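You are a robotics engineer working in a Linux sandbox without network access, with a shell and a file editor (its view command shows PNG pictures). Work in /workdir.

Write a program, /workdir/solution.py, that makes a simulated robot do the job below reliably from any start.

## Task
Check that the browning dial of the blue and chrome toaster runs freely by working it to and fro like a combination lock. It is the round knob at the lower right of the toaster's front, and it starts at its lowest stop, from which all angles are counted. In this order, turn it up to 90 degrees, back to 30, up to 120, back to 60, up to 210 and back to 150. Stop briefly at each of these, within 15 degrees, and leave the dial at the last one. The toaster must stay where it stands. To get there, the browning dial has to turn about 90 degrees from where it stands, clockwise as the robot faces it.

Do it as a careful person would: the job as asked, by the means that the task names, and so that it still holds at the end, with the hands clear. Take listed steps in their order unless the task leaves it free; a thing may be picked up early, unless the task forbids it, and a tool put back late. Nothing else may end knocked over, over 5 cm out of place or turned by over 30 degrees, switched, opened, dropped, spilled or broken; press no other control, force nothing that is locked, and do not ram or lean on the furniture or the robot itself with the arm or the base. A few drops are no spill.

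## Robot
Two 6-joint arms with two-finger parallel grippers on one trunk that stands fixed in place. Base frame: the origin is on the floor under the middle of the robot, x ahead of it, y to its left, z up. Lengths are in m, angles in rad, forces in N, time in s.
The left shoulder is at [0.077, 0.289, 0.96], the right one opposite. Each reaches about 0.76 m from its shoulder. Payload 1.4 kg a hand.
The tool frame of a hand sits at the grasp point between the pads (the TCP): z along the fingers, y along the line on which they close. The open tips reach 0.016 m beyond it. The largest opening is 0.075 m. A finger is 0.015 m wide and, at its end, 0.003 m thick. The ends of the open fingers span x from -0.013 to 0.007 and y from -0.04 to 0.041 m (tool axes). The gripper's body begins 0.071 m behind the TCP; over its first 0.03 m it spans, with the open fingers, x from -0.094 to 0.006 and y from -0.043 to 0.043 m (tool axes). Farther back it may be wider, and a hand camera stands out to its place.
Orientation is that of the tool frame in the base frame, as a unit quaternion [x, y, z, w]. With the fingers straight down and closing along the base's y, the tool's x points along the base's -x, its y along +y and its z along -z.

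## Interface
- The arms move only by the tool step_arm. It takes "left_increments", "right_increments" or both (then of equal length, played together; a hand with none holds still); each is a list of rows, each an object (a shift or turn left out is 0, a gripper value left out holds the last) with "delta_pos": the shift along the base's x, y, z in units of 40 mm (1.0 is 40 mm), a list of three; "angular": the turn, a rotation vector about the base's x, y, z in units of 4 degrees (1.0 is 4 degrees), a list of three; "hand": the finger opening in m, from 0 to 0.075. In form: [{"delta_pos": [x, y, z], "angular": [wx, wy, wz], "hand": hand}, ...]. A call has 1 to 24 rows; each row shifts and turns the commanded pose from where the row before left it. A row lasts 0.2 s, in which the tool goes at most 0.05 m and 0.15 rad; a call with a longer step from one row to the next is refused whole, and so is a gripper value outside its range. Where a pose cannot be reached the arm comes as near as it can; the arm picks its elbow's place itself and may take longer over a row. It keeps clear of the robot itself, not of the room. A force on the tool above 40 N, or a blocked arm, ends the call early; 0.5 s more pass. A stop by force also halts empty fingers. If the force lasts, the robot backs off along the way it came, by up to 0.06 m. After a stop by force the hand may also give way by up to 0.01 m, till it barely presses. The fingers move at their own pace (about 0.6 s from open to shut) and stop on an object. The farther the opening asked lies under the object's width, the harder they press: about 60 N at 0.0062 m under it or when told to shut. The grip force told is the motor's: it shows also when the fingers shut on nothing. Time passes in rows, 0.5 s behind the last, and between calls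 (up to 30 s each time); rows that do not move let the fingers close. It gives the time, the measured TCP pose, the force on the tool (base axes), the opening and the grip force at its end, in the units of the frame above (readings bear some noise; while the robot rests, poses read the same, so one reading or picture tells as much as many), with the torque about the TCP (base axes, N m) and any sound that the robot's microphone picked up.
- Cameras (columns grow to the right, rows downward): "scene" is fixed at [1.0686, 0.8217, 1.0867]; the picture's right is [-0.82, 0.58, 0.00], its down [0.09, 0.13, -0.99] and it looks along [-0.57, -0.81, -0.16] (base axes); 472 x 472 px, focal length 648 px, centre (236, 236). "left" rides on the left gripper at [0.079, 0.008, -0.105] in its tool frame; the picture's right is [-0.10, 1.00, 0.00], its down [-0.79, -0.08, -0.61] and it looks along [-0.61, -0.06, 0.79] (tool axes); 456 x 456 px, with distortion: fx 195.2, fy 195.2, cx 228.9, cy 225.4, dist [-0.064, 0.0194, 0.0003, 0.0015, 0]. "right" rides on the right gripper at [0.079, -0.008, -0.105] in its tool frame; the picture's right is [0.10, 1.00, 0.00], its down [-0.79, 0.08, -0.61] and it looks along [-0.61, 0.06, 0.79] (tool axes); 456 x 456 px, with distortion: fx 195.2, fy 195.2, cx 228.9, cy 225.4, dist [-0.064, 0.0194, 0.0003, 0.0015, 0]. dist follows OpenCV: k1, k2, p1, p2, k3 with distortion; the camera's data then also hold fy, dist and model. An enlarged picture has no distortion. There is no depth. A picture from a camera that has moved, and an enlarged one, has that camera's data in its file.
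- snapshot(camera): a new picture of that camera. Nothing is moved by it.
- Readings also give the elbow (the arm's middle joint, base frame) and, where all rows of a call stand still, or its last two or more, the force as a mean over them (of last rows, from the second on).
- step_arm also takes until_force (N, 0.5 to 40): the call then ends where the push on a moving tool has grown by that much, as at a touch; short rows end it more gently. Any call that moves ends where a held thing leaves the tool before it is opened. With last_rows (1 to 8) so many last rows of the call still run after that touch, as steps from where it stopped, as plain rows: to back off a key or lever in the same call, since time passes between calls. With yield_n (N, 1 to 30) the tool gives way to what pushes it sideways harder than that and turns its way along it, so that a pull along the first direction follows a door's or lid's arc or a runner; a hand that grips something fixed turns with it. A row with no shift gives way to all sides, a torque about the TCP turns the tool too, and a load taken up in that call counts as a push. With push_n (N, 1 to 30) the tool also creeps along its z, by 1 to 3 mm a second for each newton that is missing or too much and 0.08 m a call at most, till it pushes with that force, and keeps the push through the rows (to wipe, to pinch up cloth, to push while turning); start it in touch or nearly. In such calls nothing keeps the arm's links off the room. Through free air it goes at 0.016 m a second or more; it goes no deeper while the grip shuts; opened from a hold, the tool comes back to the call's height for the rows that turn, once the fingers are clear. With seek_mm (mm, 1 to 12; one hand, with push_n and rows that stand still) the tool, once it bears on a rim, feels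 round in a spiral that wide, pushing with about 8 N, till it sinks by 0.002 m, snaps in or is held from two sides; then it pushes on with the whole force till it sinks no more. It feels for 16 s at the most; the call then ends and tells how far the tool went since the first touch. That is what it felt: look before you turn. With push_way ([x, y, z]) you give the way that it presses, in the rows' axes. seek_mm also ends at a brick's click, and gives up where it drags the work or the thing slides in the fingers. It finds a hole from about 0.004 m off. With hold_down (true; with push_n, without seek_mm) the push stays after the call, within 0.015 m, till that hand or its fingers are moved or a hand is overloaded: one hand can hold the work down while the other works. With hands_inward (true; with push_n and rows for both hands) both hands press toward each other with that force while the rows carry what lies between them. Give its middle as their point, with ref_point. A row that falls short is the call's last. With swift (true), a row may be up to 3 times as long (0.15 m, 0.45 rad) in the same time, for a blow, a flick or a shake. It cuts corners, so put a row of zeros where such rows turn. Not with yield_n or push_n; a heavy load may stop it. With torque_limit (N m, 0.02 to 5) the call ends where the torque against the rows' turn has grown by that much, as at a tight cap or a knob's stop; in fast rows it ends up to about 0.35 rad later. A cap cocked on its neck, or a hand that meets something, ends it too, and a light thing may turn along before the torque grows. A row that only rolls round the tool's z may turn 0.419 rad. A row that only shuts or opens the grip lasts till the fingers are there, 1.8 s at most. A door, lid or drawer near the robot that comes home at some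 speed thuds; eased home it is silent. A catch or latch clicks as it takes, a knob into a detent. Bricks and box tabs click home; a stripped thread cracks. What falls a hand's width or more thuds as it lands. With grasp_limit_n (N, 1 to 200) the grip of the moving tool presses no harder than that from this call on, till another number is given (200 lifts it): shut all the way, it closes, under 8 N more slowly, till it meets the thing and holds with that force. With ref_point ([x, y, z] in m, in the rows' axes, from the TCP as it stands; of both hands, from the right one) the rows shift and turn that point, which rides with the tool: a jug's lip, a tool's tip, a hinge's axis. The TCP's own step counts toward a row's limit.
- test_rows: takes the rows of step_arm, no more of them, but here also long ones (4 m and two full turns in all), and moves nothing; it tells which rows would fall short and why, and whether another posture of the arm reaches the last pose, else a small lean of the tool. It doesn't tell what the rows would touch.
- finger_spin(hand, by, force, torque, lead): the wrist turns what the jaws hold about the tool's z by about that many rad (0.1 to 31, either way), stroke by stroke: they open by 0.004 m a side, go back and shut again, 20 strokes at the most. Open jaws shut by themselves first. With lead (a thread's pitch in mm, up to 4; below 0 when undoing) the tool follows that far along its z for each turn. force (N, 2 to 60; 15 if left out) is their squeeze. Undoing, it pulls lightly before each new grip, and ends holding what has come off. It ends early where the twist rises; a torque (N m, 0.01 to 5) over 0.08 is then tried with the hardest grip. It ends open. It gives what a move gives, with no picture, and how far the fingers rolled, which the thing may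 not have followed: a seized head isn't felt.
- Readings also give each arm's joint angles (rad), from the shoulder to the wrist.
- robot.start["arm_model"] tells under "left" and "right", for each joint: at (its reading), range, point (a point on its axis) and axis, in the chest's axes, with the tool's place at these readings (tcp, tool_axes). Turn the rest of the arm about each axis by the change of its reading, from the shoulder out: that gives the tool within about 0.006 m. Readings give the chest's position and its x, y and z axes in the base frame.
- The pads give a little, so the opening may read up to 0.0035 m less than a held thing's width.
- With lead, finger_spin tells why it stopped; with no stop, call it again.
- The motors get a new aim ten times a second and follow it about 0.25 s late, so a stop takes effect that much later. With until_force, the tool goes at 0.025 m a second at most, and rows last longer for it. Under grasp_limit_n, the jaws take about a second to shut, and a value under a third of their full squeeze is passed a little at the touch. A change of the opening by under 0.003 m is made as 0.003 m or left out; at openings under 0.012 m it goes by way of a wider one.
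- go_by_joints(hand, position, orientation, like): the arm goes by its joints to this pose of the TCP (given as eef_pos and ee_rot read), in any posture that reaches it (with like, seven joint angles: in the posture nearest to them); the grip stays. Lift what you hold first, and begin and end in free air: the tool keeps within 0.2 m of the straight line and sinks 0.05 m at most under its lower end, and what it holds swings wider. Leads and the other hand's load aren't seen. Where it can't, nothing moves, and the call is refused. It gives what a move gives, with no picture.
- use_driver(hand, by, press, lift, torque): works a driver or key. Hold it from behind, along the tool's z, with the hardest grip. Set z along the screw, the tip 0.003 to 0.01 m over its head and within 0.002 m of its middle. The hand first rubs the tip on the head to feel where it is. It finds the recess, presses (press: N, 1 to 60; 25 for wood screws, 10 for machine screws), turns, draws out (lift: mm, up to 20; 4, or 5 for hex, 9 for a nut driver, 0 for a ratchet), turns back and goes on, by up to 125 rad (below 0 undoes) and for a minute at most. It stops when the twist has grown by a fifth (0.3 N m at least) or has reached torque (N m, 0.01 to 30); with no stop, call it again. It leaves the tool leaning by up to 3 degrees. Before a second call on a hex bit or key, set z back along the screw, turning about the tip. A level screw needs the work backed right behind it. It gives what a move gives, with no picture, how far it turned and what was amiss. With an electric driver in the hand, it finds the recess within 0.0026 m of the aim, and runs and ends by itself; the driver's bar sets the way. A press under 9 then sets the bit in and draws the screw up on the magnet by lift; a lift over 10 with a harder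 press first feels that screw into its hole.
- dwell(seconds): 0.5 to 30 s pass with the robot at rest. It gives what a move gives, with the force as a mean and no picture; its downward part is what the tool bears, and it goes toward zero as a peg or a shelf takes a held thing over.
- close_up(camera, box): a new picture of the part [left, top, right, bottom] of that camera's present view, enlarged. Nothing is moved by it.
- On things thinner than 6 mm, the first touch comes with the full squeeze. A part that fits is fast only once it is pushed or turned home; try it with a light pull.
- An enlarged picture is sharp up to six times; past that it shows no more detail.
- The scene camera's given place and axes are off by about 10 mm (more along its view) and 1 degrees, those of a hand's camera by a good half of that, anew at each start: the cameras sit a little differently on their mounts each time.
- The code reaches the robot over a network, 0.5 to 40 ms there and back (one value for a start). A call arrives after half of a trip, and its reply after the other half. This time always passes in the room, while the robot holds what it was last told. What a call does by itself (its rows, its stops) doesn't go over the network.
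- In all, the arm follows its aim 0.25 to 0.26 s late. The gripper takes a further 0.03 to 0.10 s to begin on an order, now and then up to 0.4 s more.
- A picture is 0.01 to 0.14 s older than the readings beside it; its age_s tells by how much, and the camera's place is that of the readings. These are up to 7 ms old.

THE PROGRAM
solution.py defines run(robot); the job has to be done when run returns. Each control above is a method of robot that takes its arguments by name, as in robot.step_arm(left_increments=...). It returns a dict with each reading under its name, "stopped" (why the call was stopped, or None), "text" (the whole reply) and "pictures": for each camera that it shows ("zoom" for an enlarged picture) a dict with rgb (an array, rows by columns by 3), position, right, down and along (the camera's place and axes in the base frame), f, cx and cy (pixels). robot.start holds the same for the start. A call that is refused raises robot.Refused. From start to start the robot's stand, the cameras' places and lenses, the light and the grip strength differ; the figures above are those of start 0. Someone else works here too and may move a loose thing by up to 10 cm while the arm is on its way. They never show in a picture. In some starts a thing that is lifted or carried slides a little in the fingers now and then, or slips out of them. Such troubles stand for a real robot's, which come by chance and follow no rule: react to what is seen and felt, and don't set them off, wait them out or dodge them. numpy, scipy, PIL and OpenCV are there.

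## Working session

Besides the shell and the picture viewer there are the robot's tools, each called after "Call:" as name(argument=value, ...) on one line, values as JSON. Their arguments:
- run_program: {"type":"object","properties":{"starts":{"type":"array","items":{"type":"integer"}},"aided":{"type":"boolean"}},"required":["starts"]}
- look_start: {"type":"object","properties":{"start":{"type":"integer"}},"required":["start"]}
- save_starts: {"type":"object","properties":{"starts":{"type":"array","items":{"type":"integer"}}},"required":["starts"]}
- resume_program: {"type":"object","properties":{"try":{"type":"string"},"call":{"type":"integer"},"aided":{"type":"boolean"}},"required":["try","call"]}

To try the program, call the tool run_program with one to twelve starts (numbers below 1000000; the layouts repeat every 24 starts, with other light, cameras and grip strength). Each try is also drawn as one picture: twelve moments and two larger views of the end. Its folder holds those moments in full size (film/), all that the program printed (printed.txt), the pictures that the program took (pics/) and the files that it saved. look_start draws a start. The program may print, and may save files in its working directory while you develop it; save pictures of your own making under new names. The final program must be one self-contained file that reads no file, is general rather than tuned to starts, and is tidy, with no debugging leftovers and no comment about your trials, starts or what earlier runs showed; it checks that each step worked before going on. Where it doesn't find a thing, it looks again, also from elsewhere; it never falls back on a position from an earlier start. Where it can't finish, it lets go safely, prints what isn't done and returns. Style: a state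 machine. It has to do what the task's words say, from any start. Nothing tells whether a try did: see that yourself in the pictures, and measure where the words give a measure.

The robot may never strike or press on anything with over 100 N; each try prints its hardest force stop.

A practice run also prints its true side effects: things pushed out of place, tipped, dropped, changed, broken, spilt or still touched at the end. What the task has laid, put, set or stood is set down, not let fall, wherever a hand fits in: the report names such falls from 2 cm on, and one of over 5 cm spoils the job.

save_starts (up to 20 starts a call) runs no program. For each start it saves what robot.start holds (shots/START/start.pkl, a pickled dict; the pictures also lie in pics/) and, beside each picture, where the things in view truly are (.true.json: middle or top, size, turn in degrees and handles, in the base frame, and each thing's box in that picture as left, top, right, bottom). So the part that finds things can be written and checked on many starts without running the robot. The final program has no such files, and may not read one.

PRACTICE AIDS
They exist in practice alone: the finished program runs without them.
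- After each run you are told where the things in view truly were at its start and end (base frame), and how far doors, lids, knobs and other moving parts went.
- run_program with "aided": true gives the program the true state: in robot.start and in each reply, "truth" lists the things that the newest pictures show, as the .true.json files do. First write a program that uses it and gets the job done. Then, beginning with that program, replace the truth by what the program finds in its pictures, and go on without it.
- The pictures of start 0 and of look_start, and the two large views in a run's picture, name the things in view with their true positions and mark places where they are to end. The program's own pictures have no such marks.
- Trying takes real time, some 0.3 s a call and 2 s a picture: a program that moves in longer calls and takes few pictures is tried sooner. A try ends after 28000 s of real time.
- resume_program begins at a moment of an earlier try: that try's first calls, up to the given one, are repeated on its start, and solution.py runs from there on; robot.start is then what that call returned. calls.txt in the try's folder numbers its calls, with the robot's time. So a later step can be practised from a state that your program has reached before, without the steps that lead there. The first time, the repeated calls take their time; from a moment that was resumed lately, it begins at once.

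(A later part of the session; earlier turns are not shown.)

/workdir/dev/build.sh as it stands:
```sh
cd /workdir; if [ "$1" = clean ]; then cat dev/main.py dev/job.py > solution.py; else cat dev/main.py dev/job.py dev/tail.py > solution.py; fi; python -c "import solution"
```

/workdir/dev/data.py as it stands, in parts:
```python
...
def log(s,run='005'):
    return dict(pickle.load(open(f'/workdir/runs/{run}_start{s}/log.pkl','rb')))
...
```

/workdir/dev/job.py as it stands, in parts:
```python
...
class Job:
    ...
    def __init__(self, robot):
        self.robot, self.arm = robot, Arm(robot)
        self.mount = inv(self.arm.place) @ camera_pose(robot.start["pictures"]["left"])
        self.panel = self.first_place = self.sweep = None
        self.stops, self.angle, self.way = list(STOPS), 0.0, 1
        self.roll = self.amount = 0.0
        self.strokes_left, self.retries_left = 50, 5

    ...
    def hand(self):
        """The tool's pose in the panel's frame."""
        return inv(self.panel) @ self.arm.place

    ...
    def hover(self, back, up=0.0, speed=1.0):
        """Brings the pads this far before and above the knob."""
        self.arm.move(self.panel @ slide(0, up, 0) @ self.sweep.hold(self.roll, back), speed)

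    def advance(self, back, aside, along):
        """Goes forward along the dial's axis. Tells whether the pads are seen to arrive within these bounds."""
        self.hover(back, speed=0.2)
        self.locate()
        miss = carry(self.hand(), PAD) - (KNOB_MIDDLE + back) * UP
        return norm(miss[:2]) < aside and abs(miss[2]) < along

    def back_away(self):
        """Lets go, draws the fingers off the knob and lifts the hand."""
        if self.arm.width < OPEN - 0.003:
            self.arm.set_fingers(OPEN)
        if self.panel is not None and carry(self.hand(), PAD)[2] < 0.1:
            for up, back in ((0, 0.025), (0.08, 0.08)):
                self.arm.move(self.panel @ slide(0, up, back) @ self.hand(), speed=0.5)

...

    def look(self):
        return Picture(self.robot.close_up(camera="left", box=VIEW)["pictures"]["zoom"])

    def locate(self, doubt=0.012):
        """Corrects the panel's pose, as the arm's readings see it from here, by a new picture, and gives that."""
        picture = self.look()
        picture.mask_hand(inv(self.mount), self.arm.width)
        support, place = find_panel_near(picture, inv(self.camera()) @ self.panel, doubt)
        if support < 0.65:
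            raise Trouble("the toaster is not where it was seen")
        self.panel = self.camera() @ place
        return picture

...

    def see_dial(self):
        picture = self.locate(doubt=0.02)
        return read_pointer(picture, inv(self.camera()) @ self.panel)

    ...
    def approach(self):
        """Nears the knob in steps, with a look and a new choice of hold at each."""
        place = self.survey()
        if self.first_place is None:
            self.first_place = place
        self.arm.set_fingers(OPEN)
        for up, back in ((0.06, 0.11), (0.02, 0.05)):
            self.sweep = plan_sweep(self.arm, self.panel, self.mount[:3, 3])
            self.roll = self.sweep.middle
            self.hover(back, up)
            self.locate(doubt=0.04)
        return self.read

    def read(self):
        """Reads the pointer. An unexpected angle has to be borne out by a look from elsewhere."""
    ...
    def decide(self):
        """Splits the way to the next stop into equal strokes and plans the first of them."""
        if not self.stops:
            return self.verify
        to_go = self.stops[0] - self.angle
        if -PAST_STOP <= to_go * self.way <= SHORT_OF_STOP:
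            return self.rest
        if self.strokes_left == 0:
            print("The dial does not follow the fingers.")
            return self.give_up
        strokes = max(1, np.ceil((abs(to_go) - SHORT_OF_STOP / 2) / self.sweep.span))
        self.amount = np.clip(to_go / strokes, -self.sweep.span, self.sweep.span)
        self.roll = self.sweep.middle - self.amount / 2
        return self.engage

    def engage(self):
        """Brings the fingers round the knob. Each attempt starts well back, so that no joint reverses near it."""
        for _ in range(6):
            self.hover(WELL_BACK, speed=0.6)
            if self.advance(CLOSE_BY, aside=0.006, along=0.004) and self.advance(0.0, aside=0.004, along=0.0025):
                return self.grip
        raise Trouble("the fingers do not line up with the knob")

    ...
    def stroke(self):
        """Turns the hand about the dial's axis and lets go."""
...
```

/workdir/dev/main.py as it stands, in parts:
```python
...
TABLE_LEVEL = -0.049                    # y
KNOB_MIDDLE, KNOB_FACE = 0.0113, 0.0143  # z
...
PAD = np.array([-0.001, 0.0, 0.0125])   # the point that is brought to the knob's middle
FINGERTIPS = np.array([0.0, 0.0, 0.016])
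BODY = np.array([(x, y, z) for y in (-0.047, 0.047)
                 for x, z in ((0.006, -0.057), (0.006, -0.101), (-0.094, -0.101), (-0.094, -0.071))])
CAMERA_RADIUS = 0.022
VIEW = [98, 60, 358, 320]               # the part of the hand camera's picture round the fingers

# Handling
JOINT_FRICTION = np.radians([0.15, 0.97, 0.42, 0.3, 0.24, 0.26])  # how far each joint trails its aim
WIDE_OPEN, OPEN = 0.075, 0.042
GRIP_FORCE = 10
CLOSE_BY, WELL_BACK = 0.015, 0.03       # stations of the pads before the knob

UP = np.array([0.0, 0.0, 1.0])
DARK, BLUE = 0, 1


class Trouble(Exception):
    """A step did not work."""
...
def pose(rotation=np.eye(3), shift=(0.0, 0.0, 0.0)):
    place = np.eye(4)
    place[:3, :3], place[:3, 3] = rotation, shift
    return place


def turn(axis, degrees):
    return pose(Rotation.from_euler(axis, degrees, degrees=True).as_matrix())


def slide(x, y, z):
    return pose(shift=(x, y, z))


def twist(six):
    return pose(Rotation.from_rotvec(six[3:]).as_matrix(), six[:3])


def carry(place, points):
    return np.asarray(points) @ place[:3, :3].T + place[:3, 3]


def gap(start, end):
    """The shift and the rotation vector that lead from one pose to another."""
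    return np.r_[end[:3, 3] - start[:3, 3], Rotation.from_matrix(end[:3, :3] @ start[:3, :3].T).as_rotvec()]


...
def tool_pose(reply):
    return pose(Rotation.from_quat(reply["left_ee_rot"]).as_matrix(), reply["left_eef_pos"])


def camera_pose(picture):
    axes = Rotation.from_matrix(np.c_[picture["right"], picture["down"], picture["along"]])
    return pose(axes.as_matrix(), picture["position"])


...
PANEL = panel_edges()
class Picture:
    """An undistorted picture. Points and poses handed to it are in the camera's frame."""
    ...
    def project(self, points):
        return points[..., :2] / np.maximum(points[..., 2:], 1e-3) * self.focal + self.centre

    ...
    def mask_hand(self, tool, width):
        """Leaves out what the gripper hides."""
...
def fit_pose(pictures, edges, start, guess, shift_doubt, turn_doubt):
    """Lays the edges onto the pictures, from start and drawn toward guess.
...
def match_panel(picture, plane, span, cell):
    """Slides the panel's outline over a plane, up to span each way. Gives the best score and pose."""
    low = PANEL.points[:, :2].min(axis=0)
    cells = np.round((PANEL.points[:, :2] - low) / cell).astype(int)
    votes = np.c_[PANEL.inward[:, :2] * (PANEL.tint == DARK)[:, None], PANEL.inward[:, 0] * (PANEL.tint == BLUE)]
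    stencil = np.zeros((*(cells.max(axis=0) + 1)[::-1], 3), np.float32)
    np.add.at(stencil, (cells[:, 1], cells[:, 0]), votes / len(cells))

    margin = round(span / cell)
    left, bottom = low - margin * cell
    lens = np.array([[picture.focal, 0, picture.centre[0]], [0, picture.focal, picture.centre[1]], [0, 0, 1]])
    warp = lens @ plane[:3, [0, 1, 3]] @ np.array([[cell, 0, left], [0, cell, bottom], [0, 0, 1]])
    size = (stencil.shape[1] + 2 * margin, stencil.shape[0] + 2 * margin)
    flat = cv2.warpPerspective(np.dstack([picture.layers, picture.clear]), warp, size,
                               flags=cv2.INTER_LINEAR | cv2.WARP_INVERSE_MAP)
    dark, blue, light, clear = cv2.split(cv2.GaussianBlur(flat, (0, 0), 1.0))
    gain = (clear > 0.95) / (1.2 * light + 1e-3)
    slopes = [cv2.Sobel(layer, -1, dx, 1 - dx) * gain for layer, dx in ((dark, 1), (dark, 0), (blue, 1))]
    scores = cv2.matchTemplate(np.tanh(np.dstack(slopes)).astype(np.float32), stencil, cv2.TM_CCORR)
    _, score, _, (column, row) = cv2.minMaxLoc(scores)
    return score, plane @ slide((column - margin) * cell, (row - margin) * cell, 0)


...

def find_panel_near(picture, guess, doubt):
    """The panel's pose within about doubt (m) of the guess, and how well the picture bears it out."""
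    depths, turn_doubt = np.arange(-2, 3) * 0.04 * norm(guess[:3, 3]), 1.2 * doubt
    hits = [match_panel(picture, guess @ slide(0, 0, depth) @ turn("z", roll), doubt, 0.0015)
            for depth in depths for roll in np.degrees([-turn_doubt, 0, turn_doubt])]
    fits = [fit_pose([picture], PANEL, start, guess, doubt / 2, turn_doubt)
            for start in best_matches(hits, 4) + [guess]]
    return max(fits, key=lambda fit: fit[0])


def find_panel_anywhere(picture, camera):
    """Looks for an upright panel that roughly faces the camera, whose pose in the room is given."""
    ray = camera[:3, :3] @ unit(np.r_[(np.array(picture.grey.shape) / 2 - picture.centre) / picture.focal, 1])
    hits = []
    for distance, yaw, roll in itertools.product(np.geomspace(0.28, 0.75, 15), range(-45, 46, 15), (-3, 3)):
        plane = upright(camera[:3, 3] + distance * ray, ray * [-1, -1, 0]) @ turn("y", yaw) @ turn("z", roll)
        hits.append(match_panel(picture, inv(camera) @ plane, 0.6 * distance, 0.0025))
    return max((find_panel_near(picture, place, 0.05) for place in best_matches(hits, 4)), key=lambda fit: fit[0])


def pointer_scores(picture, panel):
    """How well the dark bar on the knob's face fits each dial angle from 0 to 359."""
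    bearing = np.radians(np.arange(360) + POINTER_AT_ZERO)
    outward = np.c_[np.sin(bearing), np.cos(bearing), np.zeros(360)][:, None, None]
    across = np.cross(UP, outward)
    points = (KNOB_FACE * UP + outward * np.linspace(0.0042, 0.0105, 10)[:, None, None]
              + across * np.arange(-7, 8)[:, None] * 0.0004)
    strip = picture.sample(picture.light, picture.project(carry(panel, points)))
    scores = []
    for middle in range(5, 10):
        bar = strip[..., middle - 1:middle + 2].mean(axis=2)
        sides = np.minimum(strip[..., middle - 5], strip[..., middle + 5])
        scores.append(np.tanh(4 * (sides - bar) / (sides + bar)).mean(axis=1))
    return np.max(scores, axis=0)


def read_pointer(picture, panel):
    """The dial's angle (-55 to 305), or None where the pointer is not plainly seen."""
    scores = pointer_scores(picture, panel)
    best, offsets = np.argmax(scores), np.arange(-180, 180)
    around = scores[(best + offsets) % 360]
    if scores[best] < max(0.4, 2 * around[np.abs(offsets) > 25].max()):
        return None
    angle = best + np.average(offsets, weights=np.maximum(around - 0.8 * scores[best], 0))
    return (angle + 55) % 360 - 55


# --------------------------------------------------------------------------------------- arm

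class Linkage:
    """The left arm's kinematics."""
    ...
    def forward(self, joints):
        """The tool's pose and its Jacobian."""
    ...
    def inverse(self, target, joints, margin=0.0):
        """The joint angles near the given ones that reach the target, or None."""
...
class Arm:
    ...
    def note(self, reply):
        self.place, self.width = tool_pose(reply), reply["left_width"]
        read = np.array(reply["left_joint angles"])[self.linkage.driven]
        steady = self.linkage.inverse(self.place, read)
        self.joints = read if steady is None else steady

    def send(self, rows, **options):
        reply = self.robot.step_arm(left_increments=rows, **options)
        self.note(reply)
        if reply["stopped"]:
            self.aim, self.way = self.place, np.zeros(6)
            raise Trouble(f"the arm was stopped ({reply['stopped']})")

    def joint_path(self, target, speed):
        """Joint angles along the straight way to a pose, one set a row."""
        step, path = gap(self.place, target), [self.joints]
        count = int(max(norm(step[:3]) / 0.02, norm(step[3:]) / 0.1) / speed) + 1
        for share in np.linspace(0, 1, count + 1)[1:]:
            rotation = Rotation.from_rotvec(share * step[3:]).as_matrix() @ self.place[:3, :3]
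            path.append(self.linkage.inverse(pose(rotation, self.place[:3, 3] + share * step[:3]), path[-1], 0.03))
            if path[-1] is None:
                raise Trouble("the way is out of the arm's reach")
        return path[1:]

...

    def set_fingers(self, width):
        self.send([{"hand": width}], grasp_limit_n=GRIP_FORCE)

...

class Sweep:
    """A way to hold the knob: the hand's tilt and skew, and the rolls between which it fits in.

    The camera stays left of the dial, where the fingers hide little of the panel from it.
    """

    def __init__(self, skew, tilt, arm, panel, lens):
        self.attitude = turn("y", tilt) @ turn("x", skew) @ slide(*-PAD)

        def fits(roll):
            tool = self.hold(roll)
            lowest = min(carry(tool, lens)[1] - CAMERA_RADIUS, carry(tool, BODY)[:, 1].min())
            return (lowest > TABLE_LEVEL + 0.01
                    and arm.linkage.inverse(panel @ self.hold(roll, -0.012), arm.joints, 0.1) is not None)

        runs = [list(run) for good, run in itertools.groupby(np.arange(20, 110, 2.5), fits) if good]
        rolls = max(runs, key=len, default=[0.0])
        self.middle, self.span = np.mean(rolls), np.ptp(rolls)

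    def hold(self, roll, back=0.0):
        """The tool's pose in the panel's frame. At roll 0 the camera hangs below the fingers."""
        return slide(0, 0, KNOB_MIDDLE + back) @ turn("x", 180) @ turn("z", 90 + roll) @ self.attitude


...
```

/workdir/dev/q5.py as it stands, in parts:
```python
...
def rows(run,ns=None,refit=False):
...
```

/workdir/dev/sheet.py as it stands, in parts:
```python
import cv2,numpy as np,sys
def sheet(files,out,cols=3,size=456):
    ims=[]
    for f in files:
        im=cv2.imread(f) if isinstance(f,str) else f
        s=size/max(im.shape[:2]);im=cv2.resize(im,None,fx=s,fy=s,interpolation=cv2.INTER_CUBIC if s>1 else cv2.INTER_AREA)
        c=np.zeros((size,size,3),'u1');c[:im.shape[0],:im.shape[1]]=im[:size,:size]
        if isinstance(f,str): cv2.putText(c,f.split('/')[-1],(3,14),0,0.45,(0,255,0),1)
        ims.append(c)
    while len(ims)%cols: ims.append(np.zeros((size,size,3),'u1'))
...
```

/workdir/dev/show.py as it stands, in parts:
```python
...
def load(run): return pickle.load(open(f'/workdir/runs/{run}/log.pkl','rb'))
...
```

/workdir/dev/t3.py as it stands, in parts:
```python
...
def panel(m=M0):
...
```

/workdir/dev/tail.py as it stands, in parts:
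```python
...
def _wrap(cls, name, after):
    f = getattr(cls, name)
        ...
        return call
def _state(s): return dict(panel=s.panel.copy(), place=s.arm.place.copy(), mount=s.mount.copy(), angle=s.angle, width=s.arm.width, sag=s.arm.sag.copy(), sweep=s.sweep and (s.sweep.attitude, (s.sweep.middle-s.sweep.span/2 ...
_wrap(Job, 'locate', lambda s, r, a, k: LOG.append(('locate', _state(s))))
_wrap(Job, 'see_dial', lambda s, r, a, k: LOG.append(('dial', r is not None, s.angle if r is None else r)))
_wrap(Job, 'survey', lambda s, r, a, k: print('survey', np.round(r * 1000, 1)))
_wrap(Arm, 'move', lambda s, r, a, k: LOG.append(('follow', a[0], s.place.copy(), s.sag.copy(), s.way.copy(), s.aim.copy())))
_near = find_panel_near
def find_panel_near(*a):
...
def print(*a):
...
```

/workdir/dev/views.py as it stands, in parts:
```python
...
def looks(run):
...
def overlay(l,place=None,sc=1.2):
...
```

```bash
cd /workdir && cat runs/013_start4/out.txt
```

```text
65 10 -10 0 pad [-2.1 -0.7  5.9] q3 32.1 w 0.0 0.0 dial 6.951954396147208
65 10 -10 0.003 pad [ 2.8 -0.9  7.1] q3 33.5 w 0.0 0.0 dial 5.920027745041821
65 12 -12 0.003 pad [ 1.1 -0.4  9.2] q3 34.1 w 0.0 0.0 dial 6.162336098404303
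58 9 -8 0.003 pad [ 2.9 -1.4  8.3] q3 33.1 w 0.0 0.0 dial 3.5555764500336693
80 10 -15 0.003 pad [ 2.2 -2.0  9.4] q3 32.5 w 0.0 0.0 dial 4.238136069998966
80 8 -15 0.003 pad [ 2.4 -1.1 10.9] q3 32.9 w 0.0 0.0 dial 4.324373026097817
```

```bash
cd /workdir && cat > dev/q7.py <<'EOF'
import sys;sys.path.insert(0,'/workdir/dev')
from q5 import *
for run in '007_start0 007_start1 007_start2 009_start3 009_start4 008_start5 008_start7 009_start10 009_start11 009_start12 008_start13 009_start14 008_start23'.split():
    R=[(q,qt,g) for n,q,qt,g in rows(run) if qt is not None and n>9 and q[5]<0]
    e=np.array([258*(qt[2]-q[2])*np.sin((q[2]-np.radians(14))/2) for q,qt,g in R]);G=np.median([g for _,_,g in R],axis=0)
    print(run,len(R),f'e {np.median(e):.1f} +- {e.std():.1f}','dpos',G[:3]*1000,'drot',np.degrees(G[3:]),f'{np.degrees(norm(G[3:])):.1f}','min q3r',np.degrees(min(q[2] for q,_,_ in R)).round(1),'dq',np.degrees(np.median([q-qt for q,qt,_ in R],axis=0)))
EOF
python dev/q7.py; cat dev/data.py | head -40
```

```text
007_start0 55 e 0.0 +- 0.6 dpos [-5.4 -6.7 11.6] drot [ 1.3 -1.6  0.8] 2.2 min q3r 41.0 dq [ 1.2 -0.7 -0.0 -0.5  2.5 -1.6]
import pickle,glob,numpy as np,cv2
STARTS=[0,1,2,5,6,7,8,9,13,20,22,23]
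def log(s,run='005'):
    return dict(pickle.load(open(f'/workdir/runs/{run}_start{s}/log.pkl','rb')))
def pic(r): return list(r['pictures'].values())[0]
def bgr(r): return cv2.cvtColor(pic(r)['rgb'],cv2.COLOR_RGB2BGR)
numpy/_core/fromnumeric.py:3860: RuntimeWarning: Mean of empty slice.
  return _methods._mean(a, axis=axis, dtype=dtype,
numpy/_core/_methods.py:144: RuntimeWarning: invalid value encountered in scalar divide
  ret = ret.dtype.type(ret / rcount)
numpy/_core/_methods.py:222: RuntimeWarning: Degrees of freedom <= 0 for slice
  ret = _var(a, axis=axis, dtype=dtype, out=out, ddof=ddof,
numpy/_core/_methods.py:180: RuntimeWarning: invalid value encountered in divide
  arrmean = um.true_divide(arrmean, div, out=arrmean,
numpy/_core/_methods.py:214: RuntimeWarning: invalid value encountered in scalar divide
  ret = ret.dtype.type(ret / rcount)
Traceback (most recent call last):
  File "/workdir/dev/q7.py", line 6, in <module>
    print(run,len(R),f'e {np.median(e):.1f} +- {e.std():.1f}','dpos',G[:3]*1000,'drot',np.degrees(G[3:]),f'{np.degrees(norm(G[3:])):.1f}','min q3r',np.degrees(min(q[2] for q,_,_ in R)).round(1),'dq',np.degrees(np.median([q-qt for q,qt,_ in R],axis=0)))
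                                                                     ~^^^^
IndexError: invalid index to scalar variable.
```

```bash
cd /workdir && sed -i 's/ and q\[5\]<0//' dev/q7.py && python dev/q7.py 2>&1 | cut -c1-200; python - <<'EOF'
import sys;sys.path.insert(0,'/workdir/dev')
from data import *
d=log(6);print(list(d))
EOF
```

```text
007_start0 59 e 0.0 +- 0.9 dpos [-4.7 -6.7 11.5] drot [ 1.3 -1.6  0.8] 2.2 min q3r 41.0 dq [ 1.2 -0.7 -0.0 -0.5  2.5 -1.6]
007_start1 58 e 0.6 +- 3.0 dpos [ 0.4 -7.1  8.5] drot [ 0.6 -2.2  0.2] 2.2 min q3r 35.2 dq [ 0.8 -0.2 -0.3 -1.2  1.2 -1.0]
007_start2 57 e -5.5 +- 0.4 dpos [-4.6 -3.5 18.6] drot [ 2.0 -4.0  0.0] 4.5 min q3r 37.0 dq [ 0.9 -2.2  3.6 -5.0  1.8 -3.7]
009_start3 58 e 4.1 +- 0.4 dpos [-2.9 -5.6  5.1] drot [-1.6 -0.5  2.2] 2.8 min q3r 48.6 dq [ 1.1  0.6 -2.2  1.0  3.3  1.8]
009_start4 29 e 19.7 +- 1.4 dpos [ 17.0  -4.6 -16.5] drot [4.4 2.5 1.2] 5.2 min q3r 46.5 dq [ 0.3  5.3 -9.2  9.2  2.1 -2.8]
008_start5 55 e 10.1 +- 0.3 dpos [11.6  0.1 -6.5] drot [ 0.9  1.5 -0.3] 1.8 min q3r 35.9 dq [-0.7  2.9 -6.4  5.3 -0.9 -0.2]
008_start7 63 e 13.5 +- 0.6 dpos [ 11.4  -4.5 -12.4] drot [-0.9  3.1  1.7] 3.6 min q3r 37.2 dq [ 0.3  4.2 -9.3  7.3  1.7  2.3]
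009_start10 82 e 7.4 +- 0.5 dpos [ 4.4 -4.9  1.9] drot [ 2.4 -0.7  1.4] 2.9 min q3r 40.1 dq [ 0.8  1.7 -4.2  2.7  2.7 -2.1]
009_start11 65 e -10.0 +- 0.3 dpos [-6.8 -1.5 14.9] drot [-3.0 -2.4 -0.8] 4.0 min q3r 53.5 dq [ 0.2 -2.7  4.8 -5.7 -0.7  1.2]
009_start12 60 e -7.6 +- 0.4 dpos [-3.0  0.5 13.5] drot [-1.8 -2.6 -1.0] 3.4 min q3r 56.2 dq [-0.1 -1.8  3.5 -5.2 -0.9 -0.4]
008_start13 63 e 7.8 +- 0.4 dpos [ 7.5 -3.6 -0.2] drot [ 4.3 -0.7 -0.6] 4.4 min q3r 39.5 dq [ 0.1  2.1 -5.0  3.9  0.1 -4.2]
009_start14 58 e 7.7 +- 0.8 dpos [ 2.7 -4.4  0.7] drot [ 1.9 -0.0  1.7] 2.6 min q3r 40.1 dq [ 0.8  2.0 -4.8  3.5  2.8 -1.1]
008_start23 69 e 0.5 +- 0.7 dpos [-5.1 -5.6 12.5] drot [ 0.3 -2.0  2.1] 2.9 min q3r 46.9 dq [ 1.4 -0.5 -0.2 -1.0  3.7 -0.7]
['truth', 'survey', 'surveyz', 'fing75', 'fing40', 'fing20', 'mid', 'work-50', 'work-90', 'knob-90', 'work45', 'work90', 'knob90']
```

```bash
cd /workdir && python - <<'EOF'
import sys;sys.path.insert(0,'/workdir/dev')
from views import *
for s in range(24):
    S=pickle.load(open(f'shots/{s}/start.pkl','rb'));p=S['pictures']['left'];M=inv(tool_pose(S))@camera_pose(p)
    t=carry(inv(M),FINGERTIPS);px=t[:2]/t[2]*p['f']+[p['cx'],p['cy']]
    print(s,p['rgb'].shape[:2],round(p['f']),round(p['cx']),round(p['cy']),'lens',M[:3,3]*1000,'along',M[:3,2]*100,'tips',px.round(),np.round(p['dist'][:2],2).tolist() if 'dist' in p else None)
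for run in ('009_start10','009_start4','008_start7'):
    p=looks(run)[17]['pic'];print(run,p['rgb'].shape,p['f'],p['cx'],p['cy'])
EOF
```

```text
0 (456, 456) 195 229 225 lens [  79.4    7.1 -104.9] along [-61.0  -6.1  79.0] tips [230.0 210.0] [-0.06, 0.02]
1 (456, 456) 195 229 225 lens [  80.4    7.8 -104.9] along [-60.7  -6.0  79.2] tips [229.0 212.0] [-0.06, 0.02]
2 (456, 456) 195 229 225 lens [  79.8    7.1 -104.7] along [-61.0  -5.9  79.0] tips [230.0 211.0] [-0.06, 0.02]
3 (456, 456) 195 229 225 lens [  79.1    7.3 -105.2] along [-60.8  -6.1  79.1] tips [230.0 210.0] [-0.06, 0.02]
4 (456, 456) 195 229 225 lens [  78.4    8.0 -104.1] along [-60.8  -5.9  79.1] tips [228.0 210.0] [-0.06, 0.02]
5 (456, 456) 195 229 225 lens [  78.3    8.2 -104.7] along [-61.0  -5.9  79.0] tips [228.0 209.0] [-0.06, 0.02]
6 (456, 456) 195 229 225 lens [  79.0    6.9 -104.7] along [-60.8  -5.8  79.2] tips [230.0 211.0] [-0.06, 0.02]
7 (456, 456) 195 229 225 lens [  80.0    7.5 -104.7] along [-60.8  -5.8  79.1] tips [229.0 212.0] [-0.06, 0.02]
8 (456, 456) 195 229 225 lens [  80.4    8.1 -104.4] along [-61.0  -5.8  79.0] tips [228.0 212.0] [-0.06, 0.02]
9 (456, 456) 195 229 225 lens [  79.8    7.8 -105.0] along [-61.0  -5.8  79.0] tips [229.0 211.0] [-0.06, 0.02]
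10 (456, 456) 195 229 225 lens [  78.4    8.1 -104.8] along [-60.9  -5.8  79.1] tips [228.0 210.0] [-0.06, 0.02]
11 (456, 456) 195 229 225 lens [  79.6    8.3 -104.9] along [-61.0  -5.9  79.0] tips [228.0 211.0] [-0.06, 0.02]
12 (456, 456) 195 229 225 lens [  79.5    8.7 -105.1] along [-61.0  -5.9  79.0] tips [228.0 211.0] [-0.06, 0.02]
13 (456, 456) 195 229 225 lens [  80.0    7.5 -104.9] along [-61.0  -6.1  79.0] tips [229.0 211.0] [-0.06, 0.02]
14 (456, 456) 195 229 225 lens [  78.5    7.4 -104.9] along [-61.0  -6.0  79.0] tips [229.0 210.0] [-0.06, 0.02]
15 (456, 456) 195 229 225 lens [  80.1    7.5 -104.9] along [-60.8  -5.9  79.1] tips [229.0 212.0] [-0.06, 0.02]
16 (456, 456) 195 229 225 lens [  78.6    7.4 -104.5] along [-60.9  -6.1  79.1] tips [230.0 210.0] [-0.06, 0.02]
17 (456, 456) 195 229 225 lens [  79.5    7.0 -104.7] along [-61.1  -5.9  79.0] tips [230.0 211.0] [-0.06, 0.02]
18 (456, 456) 195 229 225 lens [  78.7    8.0 -104.9] along [-60.9  -6.0  79.1] tips [229.0 210.0] [-0.06, 0.02]
19 (456, 456) 195 229 225 lens [  78.8    8.2 -104.6] along [-61.0  -5.8  79.0] tips [228.0 210.0] [-0.06, 0.02]
20 (456, 456) 195 229 225 lens [  79.5    8.5 -104.8] along [-60.8  -6.1  79.1] tips [228.0 211.0] [-0.06, 0.02]
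21 (456, 456) 195 229 225 lens [  79.9    8.2 -104.8] along [-61.1  -5.9  79.0] tips [228.0 211.0] [-0.06, 0.02]
22 (456, 456) 195 229 225 lens [  79.7    8.2 -105.1] along [-60.9  -5.9  79.1] tips [228.0 211.0] [-0.06, 0.02]
23 (456, 456) 195 229 225 lens [  78.8    7.2 -104.6] along [-61.0  -6.2  79.0] tips [230.0 210.0] [-0.06, 0.02]
009_start10 (456, 456, 3) 325.0 230.7 291.5
009_start4 (456, 456, 3) 325.0 230.7 291.5
008_start7 (456, 456, 3) 325.0 230.7 291.5
```

```bash
cd /workdir && cat > dev/q8.py <<'EOF'
import sys;sys.path.insert(0,'/workdir/dev')
from views import *
Lk=looks('009_start10');ims=[]
bad=[n for n,l in Lk.items() if 's' not in l and l['state']=='engage'];print(bad)
for n in bad:
    l=Lk[n];s=l['prev'];P=Picture(l['pic']);P.mask_hand(inv(s['mount']),l['read']['left_width'])
    T=tool_pose(l['read']);cam=T@s['mount'];g=inv(cam)@s['panel']
    sup,pl=find_panel_near(P,g,0.012);ims.append(overlay(l,pl));print(n,sup,gap(s['panel'],cam@pl)*1000)
    for i in range(3):
        sup,pl=fit_pose([P],PANEL,pl,pl,0.006,0.0144);print('   again',sup,gap(s['panel'],cam@pl)*1000)
    g2=inv(cam)@Lk[46]['s']['panel'];sup,pl=find_panel_near(P,g2,0.012);print('  other guess',sup,gap(s['panel'],cam@pl)*1000);ims.append(overlay(l,pl))
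sheet(ims,'/workdir/dev/a.png',2,540)
EOF
python dev/q8.py; python dev/show.py 009_start10 | grep -E "sup" | sed -E 's/.*sup \[([0-9., ]+)\].*/\1/' | tr '\n' ';' | cut -c1-700
```

```text
[27, 224]
27 0.63731449842453 [ 2.4  3.5 -8.8 -3.6 -1.7  1.0]
   again 0.6406452655792236 [ 2.4  3.5 -8.8 -4.3 -2.9  0.8]
   again 0.6406696438789368 [ 2.4  3.5 -8.8 -4.6 -3.4  0.5]
   again 0.6390604972839355 [ 2.4  3.5 -8.8 -4.7 -3.6  0.5]
  other guess 0.8569390433175224 [ 2.2  3.2 -0.6 -2.0  2.1  3.6]
224 0.6480468990295891 [ 2.1  4.0 -8.8 -0.7 -2.8  2.5]
   again 0.6483675138218197 [ 2.1  4.0 -8.8 -1.2 -4.0  2.7]
   again 0.6485201617864174 [ 2.1  4.0 -8.8 -1.5 -4.6  2.5]
   again 0.6474468801903912 [ 2.1  4.0 -8.8 -1.6 -4.9  2.5]
  other guess 0.8738248329462968 [ 1.9  3.6 -0.8 -0.4 -0.8  4.6]
0.96, 0.96, 0.96, 0.96, 0.99;0.95;0.93;0.93;0.86;0.9;0.88;0.91, 0.91, 0.91, 0.91, 0.98;0.97;0.88;0.88;0.82;0.8;0.91;0.81;0.85;0.91;0.95;0.86;0.85;0.92;0.94;0.93;0.88;0.85;0.92;0.93;0.89;0.88;0.93;0.85;0.9;0.93;0.98;0.88;0.91;0.92;0.97;0.87;0.91;0.91;0.97;0.95;0.87;0.87;0.92;0.88;0.86;0.93;0.86;0.91;0.91;0.98;0.84;0.9;0.91;0.98;0.89;0.89;0.91;0.98;0.86;0.85;0.92;0.96;0.85;0.87;0.9;0.91, 0.9, 0.91, 0.91, 0.99;0.94;0.95;0.92;0.84;0.85;0.92;0.91;0.88;0.88;0.93;0.91;0.88;0.96;0.99;
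```

View /workdir/dev/a.png

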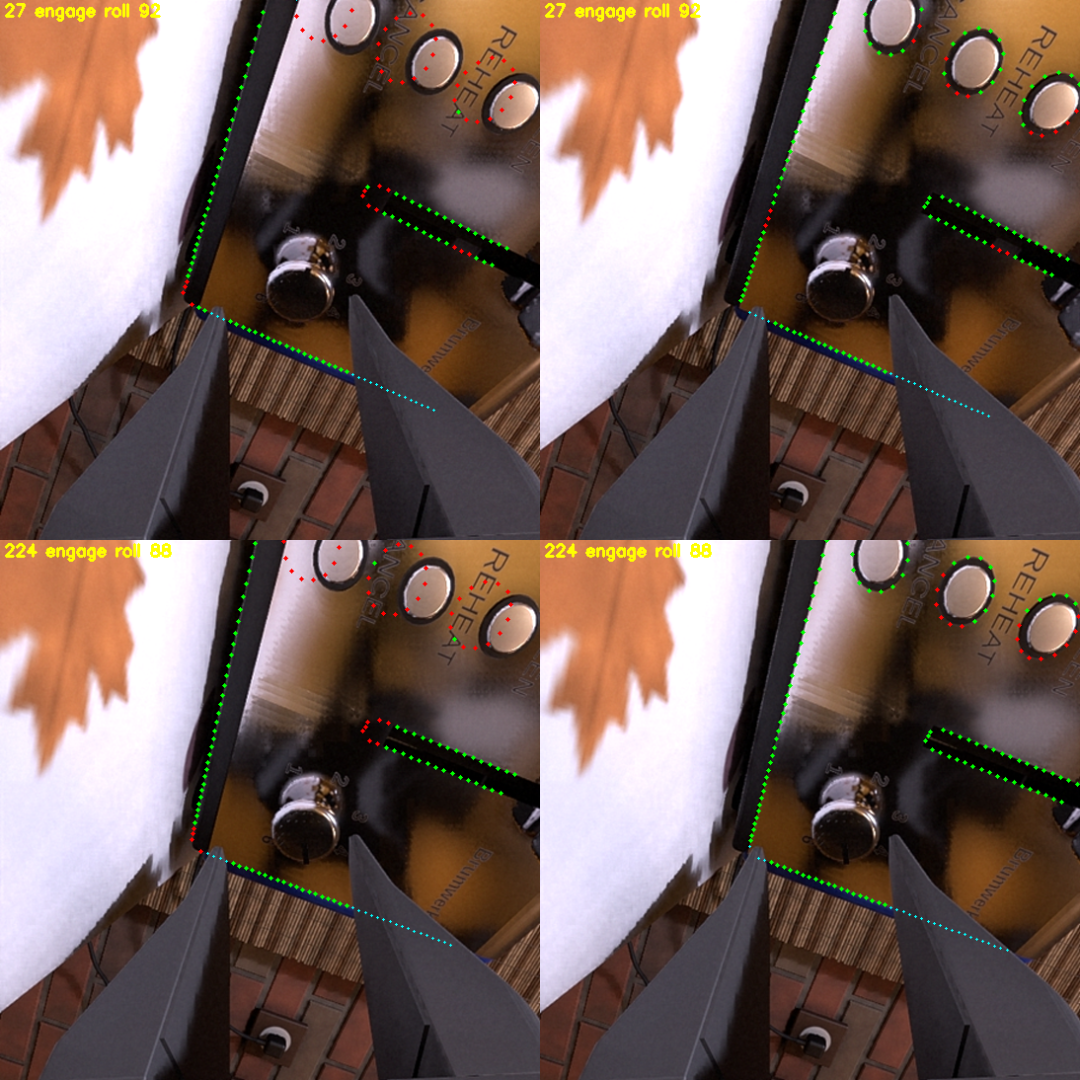

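```bash
cd /workdir && cp dev/main.py dev/main_v3.py && cp dev/job.py dev/job_v3.py && python - <<'EOF'
s=open('dev/main.py').read()
def sub(a,b,new):
    global s
    i=s.index(a);j=s.index(b,i) if b else len(s);s=s[:i]+new+s[j:]
s=s.replace('''VIEW = [98, 60, 358, 320]               # the part of the hand camera's picture round the fingers
''','''FINGER_VIEW = [98, 60, 358, 320]        # parts of the hand camera's picture
PANEL_VIEW = [98, 15, 358, 275]
''')
s=s.replace('''GRIP_FORCE = 10
''','''GRIP_FORCE = 10
STROKE = 32                             # the longest turn in one grip
LEAST_EASE, AMPLE_EASE = 0.034, 0.058   # see Linkage.ease
''')
s=s.replace('''Slides the panel's outline over a plane, up to span each way. Gives the best score and pose.''','''Slides the panel's outline over a plane, up to span each way. Gives the best few (score, pose).''')
sub('    _, score, _, (column, row)','def find_panel_near','''    rows, columns = np.nonzero(scores == cv2.dilate(scores, np.ones((5, 5), np.uint8)))
    return [(scores[rows[k], columns[k]], plane @ slide((columns[k] - margin) * cell, (rows[k] - margin) * cell, 0))
            for k in np.argsort(-scores[rows, columns])[:3]]


def best_matches(picture, hits, count):
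    """The poses of the best hits whose outlines differ in the picture."""
    places, outlines = [], []
    for _, place in sorted(hits, key=lambda hit: -hit[0]):
        outline = picture.project(carry(place, PANEL.points))
        if len(places) < count and all(norm(outline - other, axis=1).mean() > 5 for other in outlines):
            places.append(place)
            outlines.append(outline)
    return places


''')
sub('    hits = [match_panel(picture, guess','def find_panel_anywhere','''    hits = []
    for depth, roll in itertools.product(depths, np.degrees([-turn_doubt, 0, turn_doubt])):
        hits += match_panel(picture, guess @ slide(0, 0, depth) @ turn("z", roll), doubt, 0.0015)
    fits = [fit_pose([picture], PANEL, start, guess, doubt / 2, turn_doubt)
            for start in best_matches(picture, hits, 6) + [guess]]
    return max(fits, key=lambda fit: fit[0])


''')
sub('        hits.append(match_panel(picture, inv(camera)','def pointer_scores','''        hits += match_panel(picture, inv(camera) @ plane, 0.6 * distance, 0.0025)
    fits = [find_panel_near(picture, place, 0.05) for place in best_matches(picture, hits, 4)]
    return max(fits, key=lambda fit: fit[0])


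''')
s=s.replace('''        return None


class Arm:''','''        return None

    def ease(self, joints):
        """How freely the tool can move in its hardest direction. It falls to 0 at full stretch."""
        return np.linalg.svd(self.forward(joints)[1], compute_uv=False)[-1]


class Arm:''')
sub('    def joint_path(self','    def set_fingers','''    def joint_path(self, target, speed, least_ease):
        """Joint angles along the straight way to a pose, one set a row.

        Near full stretch the hand strays from its readings, so the steps shorten and the way ends early.
        """
        step, path, share = gap(self.place, target), [self.joints], 0.0
        stride = speed / max(norm(step[:3]) / 0.02, norm(step[3:]) / 0.1, speed)
        while share < 1:
            ease = self.linkage.ease(path[-1])
            swing = np.linalg.solve(self.linkage.forward(path[-1])[1], step)
            share = min(1.0, share + min(stride, 10 * max(ease, LEAST_EASE) ** 2 / (abs(swing[ELBOW]) + 1e-9)))
            rotation = Rotation.from_rotvec(share * step[3:]).as_matrix() @ self.place[:3, :3]
            goal = self.linkage.inverse(pose(rotation, self.place[:3, 3] + share * step[:3]), path[-1], 0.03)
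            if goal is None:
                raise Trouble("the way is out of the arm's reach")
            if self.linkage.ease(goal) < min(ease, least_ease):
                break
            path.append(goal)
        return path

    def move(self, target, speed=1.0, free=True):
        """Goes straight to a pose. In free air it stops short of full stretch and learns how the joints sag."""
        path, passed, rows = self.joint_path(target, speed, LEAST_EASE if free else 0.0), self.joints, []
        for goal in path[1:]:
            moving = np.abs(goal - passed) > 0.001
            self.way = np.where(moving, np.sign(goal - passed), self.way)
            passed = np.where(moving, goal, passed)
            aim = self.linkage.forward(goal + self.sag + self.way * JOINT_FRICTION)[0]
            step, self.aim = gap(self.aim, aim), aim
            parts = int(max(norm(step[:3]) / 0.045, norm(step[3:]) / 0.14)) + 1
            rows += parts * [{"delta_pos": (step[:3] / parts / 0.04).tolist(),
                              "angular": (np.degrees(step[3:]) / parts / 4).tolist()}]
        for first in range(0, len(rows), 24):
            self.send(rows[first:first + 24])
        if free:
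            self.sag += 0.3 * np.clip(path[-1] - self.joints, -0.02, 0.02)

''')
s=s.replace('DARK, BLUE = 0, 1\n','DARK, BLUE = 0, 1\nELBOW = 2\n')
sub('class Sweep:',None,'''class Hold:
    """A way to hold the knob: the hand's skew and tilt against the dial's axis, and its roll at mid-stroke.

    At roll 0 the camera hangs below the fingers; at 90 it is left of them, where it sees most of the panel.
    """

    def __init__(self, skew, tilt, middle):
        self.skew, self.tilt, self.middle = skew, tilt, middle
        self.attitude = turn("y", tilt) @ turn("x", skew) @ slide(*-PAD)

    def tool(self, roll, back=0.0):
        """The tool's pose in the panel's frame."""
        return slide(0, 0, KNOB_MIDDLE + back) @ turn("x", 180) @ turn("z", 90 + roll) @ self.attitude

    def merit(self, arm, panel, lens):
        """Counts for ease of reach and a little against slant. A hold that does not fit in has none."""
        eases = [AMPLE_EASE]
        for roll in (self.middle - STROKE / 2, self.middle, self.middle + STROKE / 2):
            tool = self.tool(roll)
            if min(carry(tool, lens)[1] - CAMERA_RADIUS, carry(tool, BODY)[:, 1].min()) < TABLE_LEVEL + 0.01:
                return 0.0
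            joints = arm.linkage.inverse(panel @ tool, arm.joints, 0.1)
            if joints is None:
                return 0.0
            eases.append(arm.linkage.ease(joints))
        return min(eases) - 4e-4 * self.skew + 1e-4 * self.tilt - 2e-5 * abs(self.middle - 75)


def plan_hold(arm, panel, lens):
    holds = itertools.starmap(Hold, itertools.product(range(8, 15, 2), range(-15, 11, 5), range(65, 95, 4)))
    best = max(holds, key=lambda hold: hold.merit(arm, panel, lens))
    if best.merit(arm, panel, lens) <= 0:
        raise Trouble("the knob is out of the hand's reach")
    return best
''')
open('dev/main.py','w').write(s)

s=open('dev/job.py').read()
s=s.replace('self.first_place = self.sweep','self.first_place = self.hold').replace('self.sweep.hold(','self.hold.tool(').replace('self.sweep = plan_sweep','self.hold = plan_hold').replace('self.sweep.middle','self.hold.middle').replace('self.sweep.span','STROKE')
sub('    def advance(self','    def back_away','''    def advance(self, back, aside, along):
        """Goes forward along the dial's axis. Tells whether the pads are seen to arrive within these bounds."""
        self.hover(back, speed=0.2)
        miss = self.see_pads() - back * UP
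        if norm(miss[:2]) < aside and miss[2] > along:
            self.arm.move(self.panel @ slide(0, 0, -miss[2]) @ self.hand(), speed=0.2)
            miss = self.see_pads() - back * UP
        return norm(miss[:2]) < aside and abs(miss[2]) < along

''')
s=s.replace('''    def look(self):
        return Picture(self.robot.close_up(camera="left", box=VIEW)''','''    def look(self, view):
        return Picture(self.robot.close_up(camera="left", box=view)''')
s=s.replace('picture = self.look()','picture = self.look(PANEL_VIEW)').replace('self.look()','self.look(FINGER_VIEW)')
s=s.replace('''    def see_dial(self):''','''    def see_pads(self):
        """How far the pads are from the knob's middle, in the panel's axes."""
        self.locate()
        return carry(self.hand(), PAD) - KNOB_MIDDLE * UP

    def see_dial(self):''')
s=s.replace('for _ in range(6):','for _ in range(4):')
open('dev/job.py','w').write(s)

s=open('dev/tail.py').read()
s=s.replace("sweep=s.sweep and (s.sweep.attitude, (s.sweep.middle-s.sweep.span/2,s.sweep.middle+s.sweep.span/2))","sweep=s.hold and (s.hold.attitude, (s.hold.middle-STROKE/2,s.hold.middle+STROKE/2))")
s=s.replace("_near = find_panel_near","_wrap(Job, 'approach', lambda s, r, a, k: print('hold', s.hold.skew, s.hold.tilt, s.hold.middle, round(s.hold.merit(s.arm, s.panel, s.mount[:3, 3]), 4)))\n_near = find_panel_near")
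s=s.replace("\n_wrap(Job, 'survey', lambda s, r, a, k: print('survey', np.round(r * 1000, 1)))","")
open('dev/tail.py','w').write(s)
EOF
sh dev/build.sh && cat > dev/ev2.py <<'EOF'
# offline: perturbed guesses, compare with logged fit
import sys,time;sys.path.insert(0,'/workdir/dev')
from views import *
import main_v3
cv2.setNumThreads(1)
rng=np.random.default_rng(0)
for run in sys.argv[1:]:
    Lk=looks(run);res=[];t=[0,0]
    for n,l in Lk.items():
        if 's' not in l or l['state'] not in('engage','read') or n%2: continue
        s=l['s'];P=Picture(l['pic']);P.mask_hand(inv(s['mount']),l['read']['left_width'])
        true=inv(tool_pose(l['read'])@s['mount'])@s['panel'];g=true@twist(np.r_[rng.normal(0,.0035,3),rng.normal(0,.007,3)]);r=[]
        for i,f in enumerate((main_v3.find_panel_near,find_panel_near)):
            t0=time.time();sup,pl=f(P,g,0.012);t[i]+=time.time()-t0;r+=[sup,norm(gap(true,pl)[:3])*1000]
        res.append(r)
    R=np.array(res);print(run,len(R),'old bad',(R[:,1]>2.5).sum(),'new bad',(R[:,3]>2.5).sum(),f'min sup {R[:,0].min():.2f} {R[:,2].min():.2f} max err {R[:,1].max():.1f} {R[:,3].max():.1f} time {t[0]/len(R):.2f} {t[1]/len(R):.2f}',flush=True)
EOF
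export OMP_NUM_THREADS=1 OPENBLAS_NUM_THREADS=1; (python dev/ev2.py 009_start10 009_start3 009_start4 008_start5 008_start7 & python dev/ev2.py 009_start11 009_start12 008_start13 009_start14 008_start23; wait); python dev/q8.py | grep -v again
```

```text
009_start11 29 old bad 0 new bad 0 min sup 0.91 0.91 max err 0.0 0.0 time 0.35 0.42
009_start10 37 old bad 2 new bad 0 min sup 0.64 0.79 max err 8.2 0.3 time 0.35 0.43
009_start12 28 old bad 0 new bad 0 min sup 0.91 0.91 max err 0.1 0.1 time 0.29 0.36
009_start3 24 old bad 0 new bad 0 min sup 0.88 0.88 max err 0.3 0.2 time 0.30 0.37
009_start4 6 old bad 0 new bad 0 min sup 0.76 0.77 max err 0.7 0.7 time 0.32 0.37
008_start13 31 old bad 0 new bad 0 min sup 0.82 0.82 max err 0.8 0.8 time 0.31 0.39
008_start5 24 old bad 0 new bad 0 min sup 0.91 0.91 max err 0.0 0.1 time 0.36 0.46
009_start14 25 old bad 0 new bad 0 min sup 0.92 0.92 max err 0.1 0.1 time 0.38 0.46
008_start7 26 old bad 0 new bad 0 min sup 0.81 0.82 max err 0.2 0.2 time 0.37 0.45
008_start23 33 old bad 0 new bad 0 min sup 0.89 0.89 max err 0.2 0.2 time 0.38 0.48
[27, 224]
27 0.8597389100089906 [ 2.1  3.3 -0.6 -3.4 -1.2  4.0]
  other guess 0.8570132785373263 [ 2.2  3.2 -0.6 -2.0  2.1  3.6]
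224 0.8720400952917384 [ 1.9  3.6 -0.8 -1.0 -2.1  4.2]
  other guess 0.8738248329462968 [ 1.9  3.6 -0.8 -0.4 -0.8  4.6]
```

```bash
cd /workdir && python - <<'EOF'
import sys,time;sys.path.insert(0,'/workdir/dev')
from views import *
for run in '009_start3 009_start12 009_start11 009_start14 008_start5 008_start23 009_start10 008_start13 008_start7 009_start4'.split():
    LOG,start=load(run);l=looks(run)[10];s=l['s']
    class R: pass
    r=R();r.start=start;arm=Arm(r);arm.note(l['read']);t=time.time()
    h=plan_hold(arm,s['panel'],s['mount'][:3,3]);t=time.time()-t
    q=[arm.linkage.inverse(s['panel']@h.tool(h.middle+d),arm.joints) for d in(-16,16)]
    arm.place=s['panel']@h.tool(h.middle,0.015);arm.joints=arm.linkage.inverse(arm.place,arm.joints)
    n=len(arm.joint_path(s['panel']@h.tool(h.middle),0.2,LEAST_EASE))-1
    print(run,h.skew,h.tilt,h.middle,round(h.merit(arm,s['panel'],s['mount'][:3,3]),4),np.degrees(q[0]),np.degrees(q[1])[[2,5]],f'{t:.1f}s rows',n,'lens',s['mount'][:3,3]*1000)
EOF
```

```text
009_start3 8 10 73 0.0558 [ 36.9  76.3  59.3 -33.4 112.3 -50.6] [ 49.3 -83.0] 1.6s rows 4 lens [  82.8    4.6 -109.2]
009_start12 8 10 73 0.0558 [ 36.6  73.9  63.4 -37.0 109.0 -52.0] [ 54.8 -84.4] 1.6s rows 4 lens [  80.1    7.3 -105.9]
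009_start11 8 10 73 0.0558 [ 32.0  76.2  58.5 -35.3 104.8 -51.7] [ 49.7 -83.8] 1.9s rows 4 lens [ 73.3   9.5 -97.6]
009_start14 8 5 73 0.0553 [ 30.7  80.3  55.1 -35.5 102.5 -56.5] [ 47.7 -88.1] 1.9s rows 4 lens [  79.6   10.3 -107.6]
008_start5 10 5 73 0.0544 [ 29.4  81.2  52.5 -31.0  98.0 -55.2] [ 45.8 -86.2] 1.9s rows 4 lens [ 78.9   9.2 -97.7]
008_start23 8 10 69 0.0557 [ 31.9  77.2  55.8 -32.0 107.1 -50.2] [ 46.3 -82.3] 1.7s rows 4 lens [  73.1    5.4 -102.9]
009_start10 12 -10 81 0.0521 [ 21.5  84.5  49.7 -36.8  79.6 -69.1] [  48.1 -100.2] 2.1s rows 4 lens [ 71.7   3.0 -94.2]
008_start13 10 -5 77 0.0525 [ 22.6  85.5  47.8 -35.2  83.5 -65.9] [ 45.2 -97.2] 2.4s rows 4 lens [  85.9   16.1 -109.5]
008_start7 14 -15 81 0.0471 [ 19.9  88.6  43.9 -34.0  72.3 -66.1] [ 43.7 -97.9] 2.9s rows 5 lens [ 73.1   6.4 -99.6]
009_start4 12 -10 81 0.0442 [ 21.3  88.4  43.3 -30.1  78.8 -70.1] [  41.3 -101.2] 2.4s rows 5 lens [  90.5   13.2 -112.2]
```

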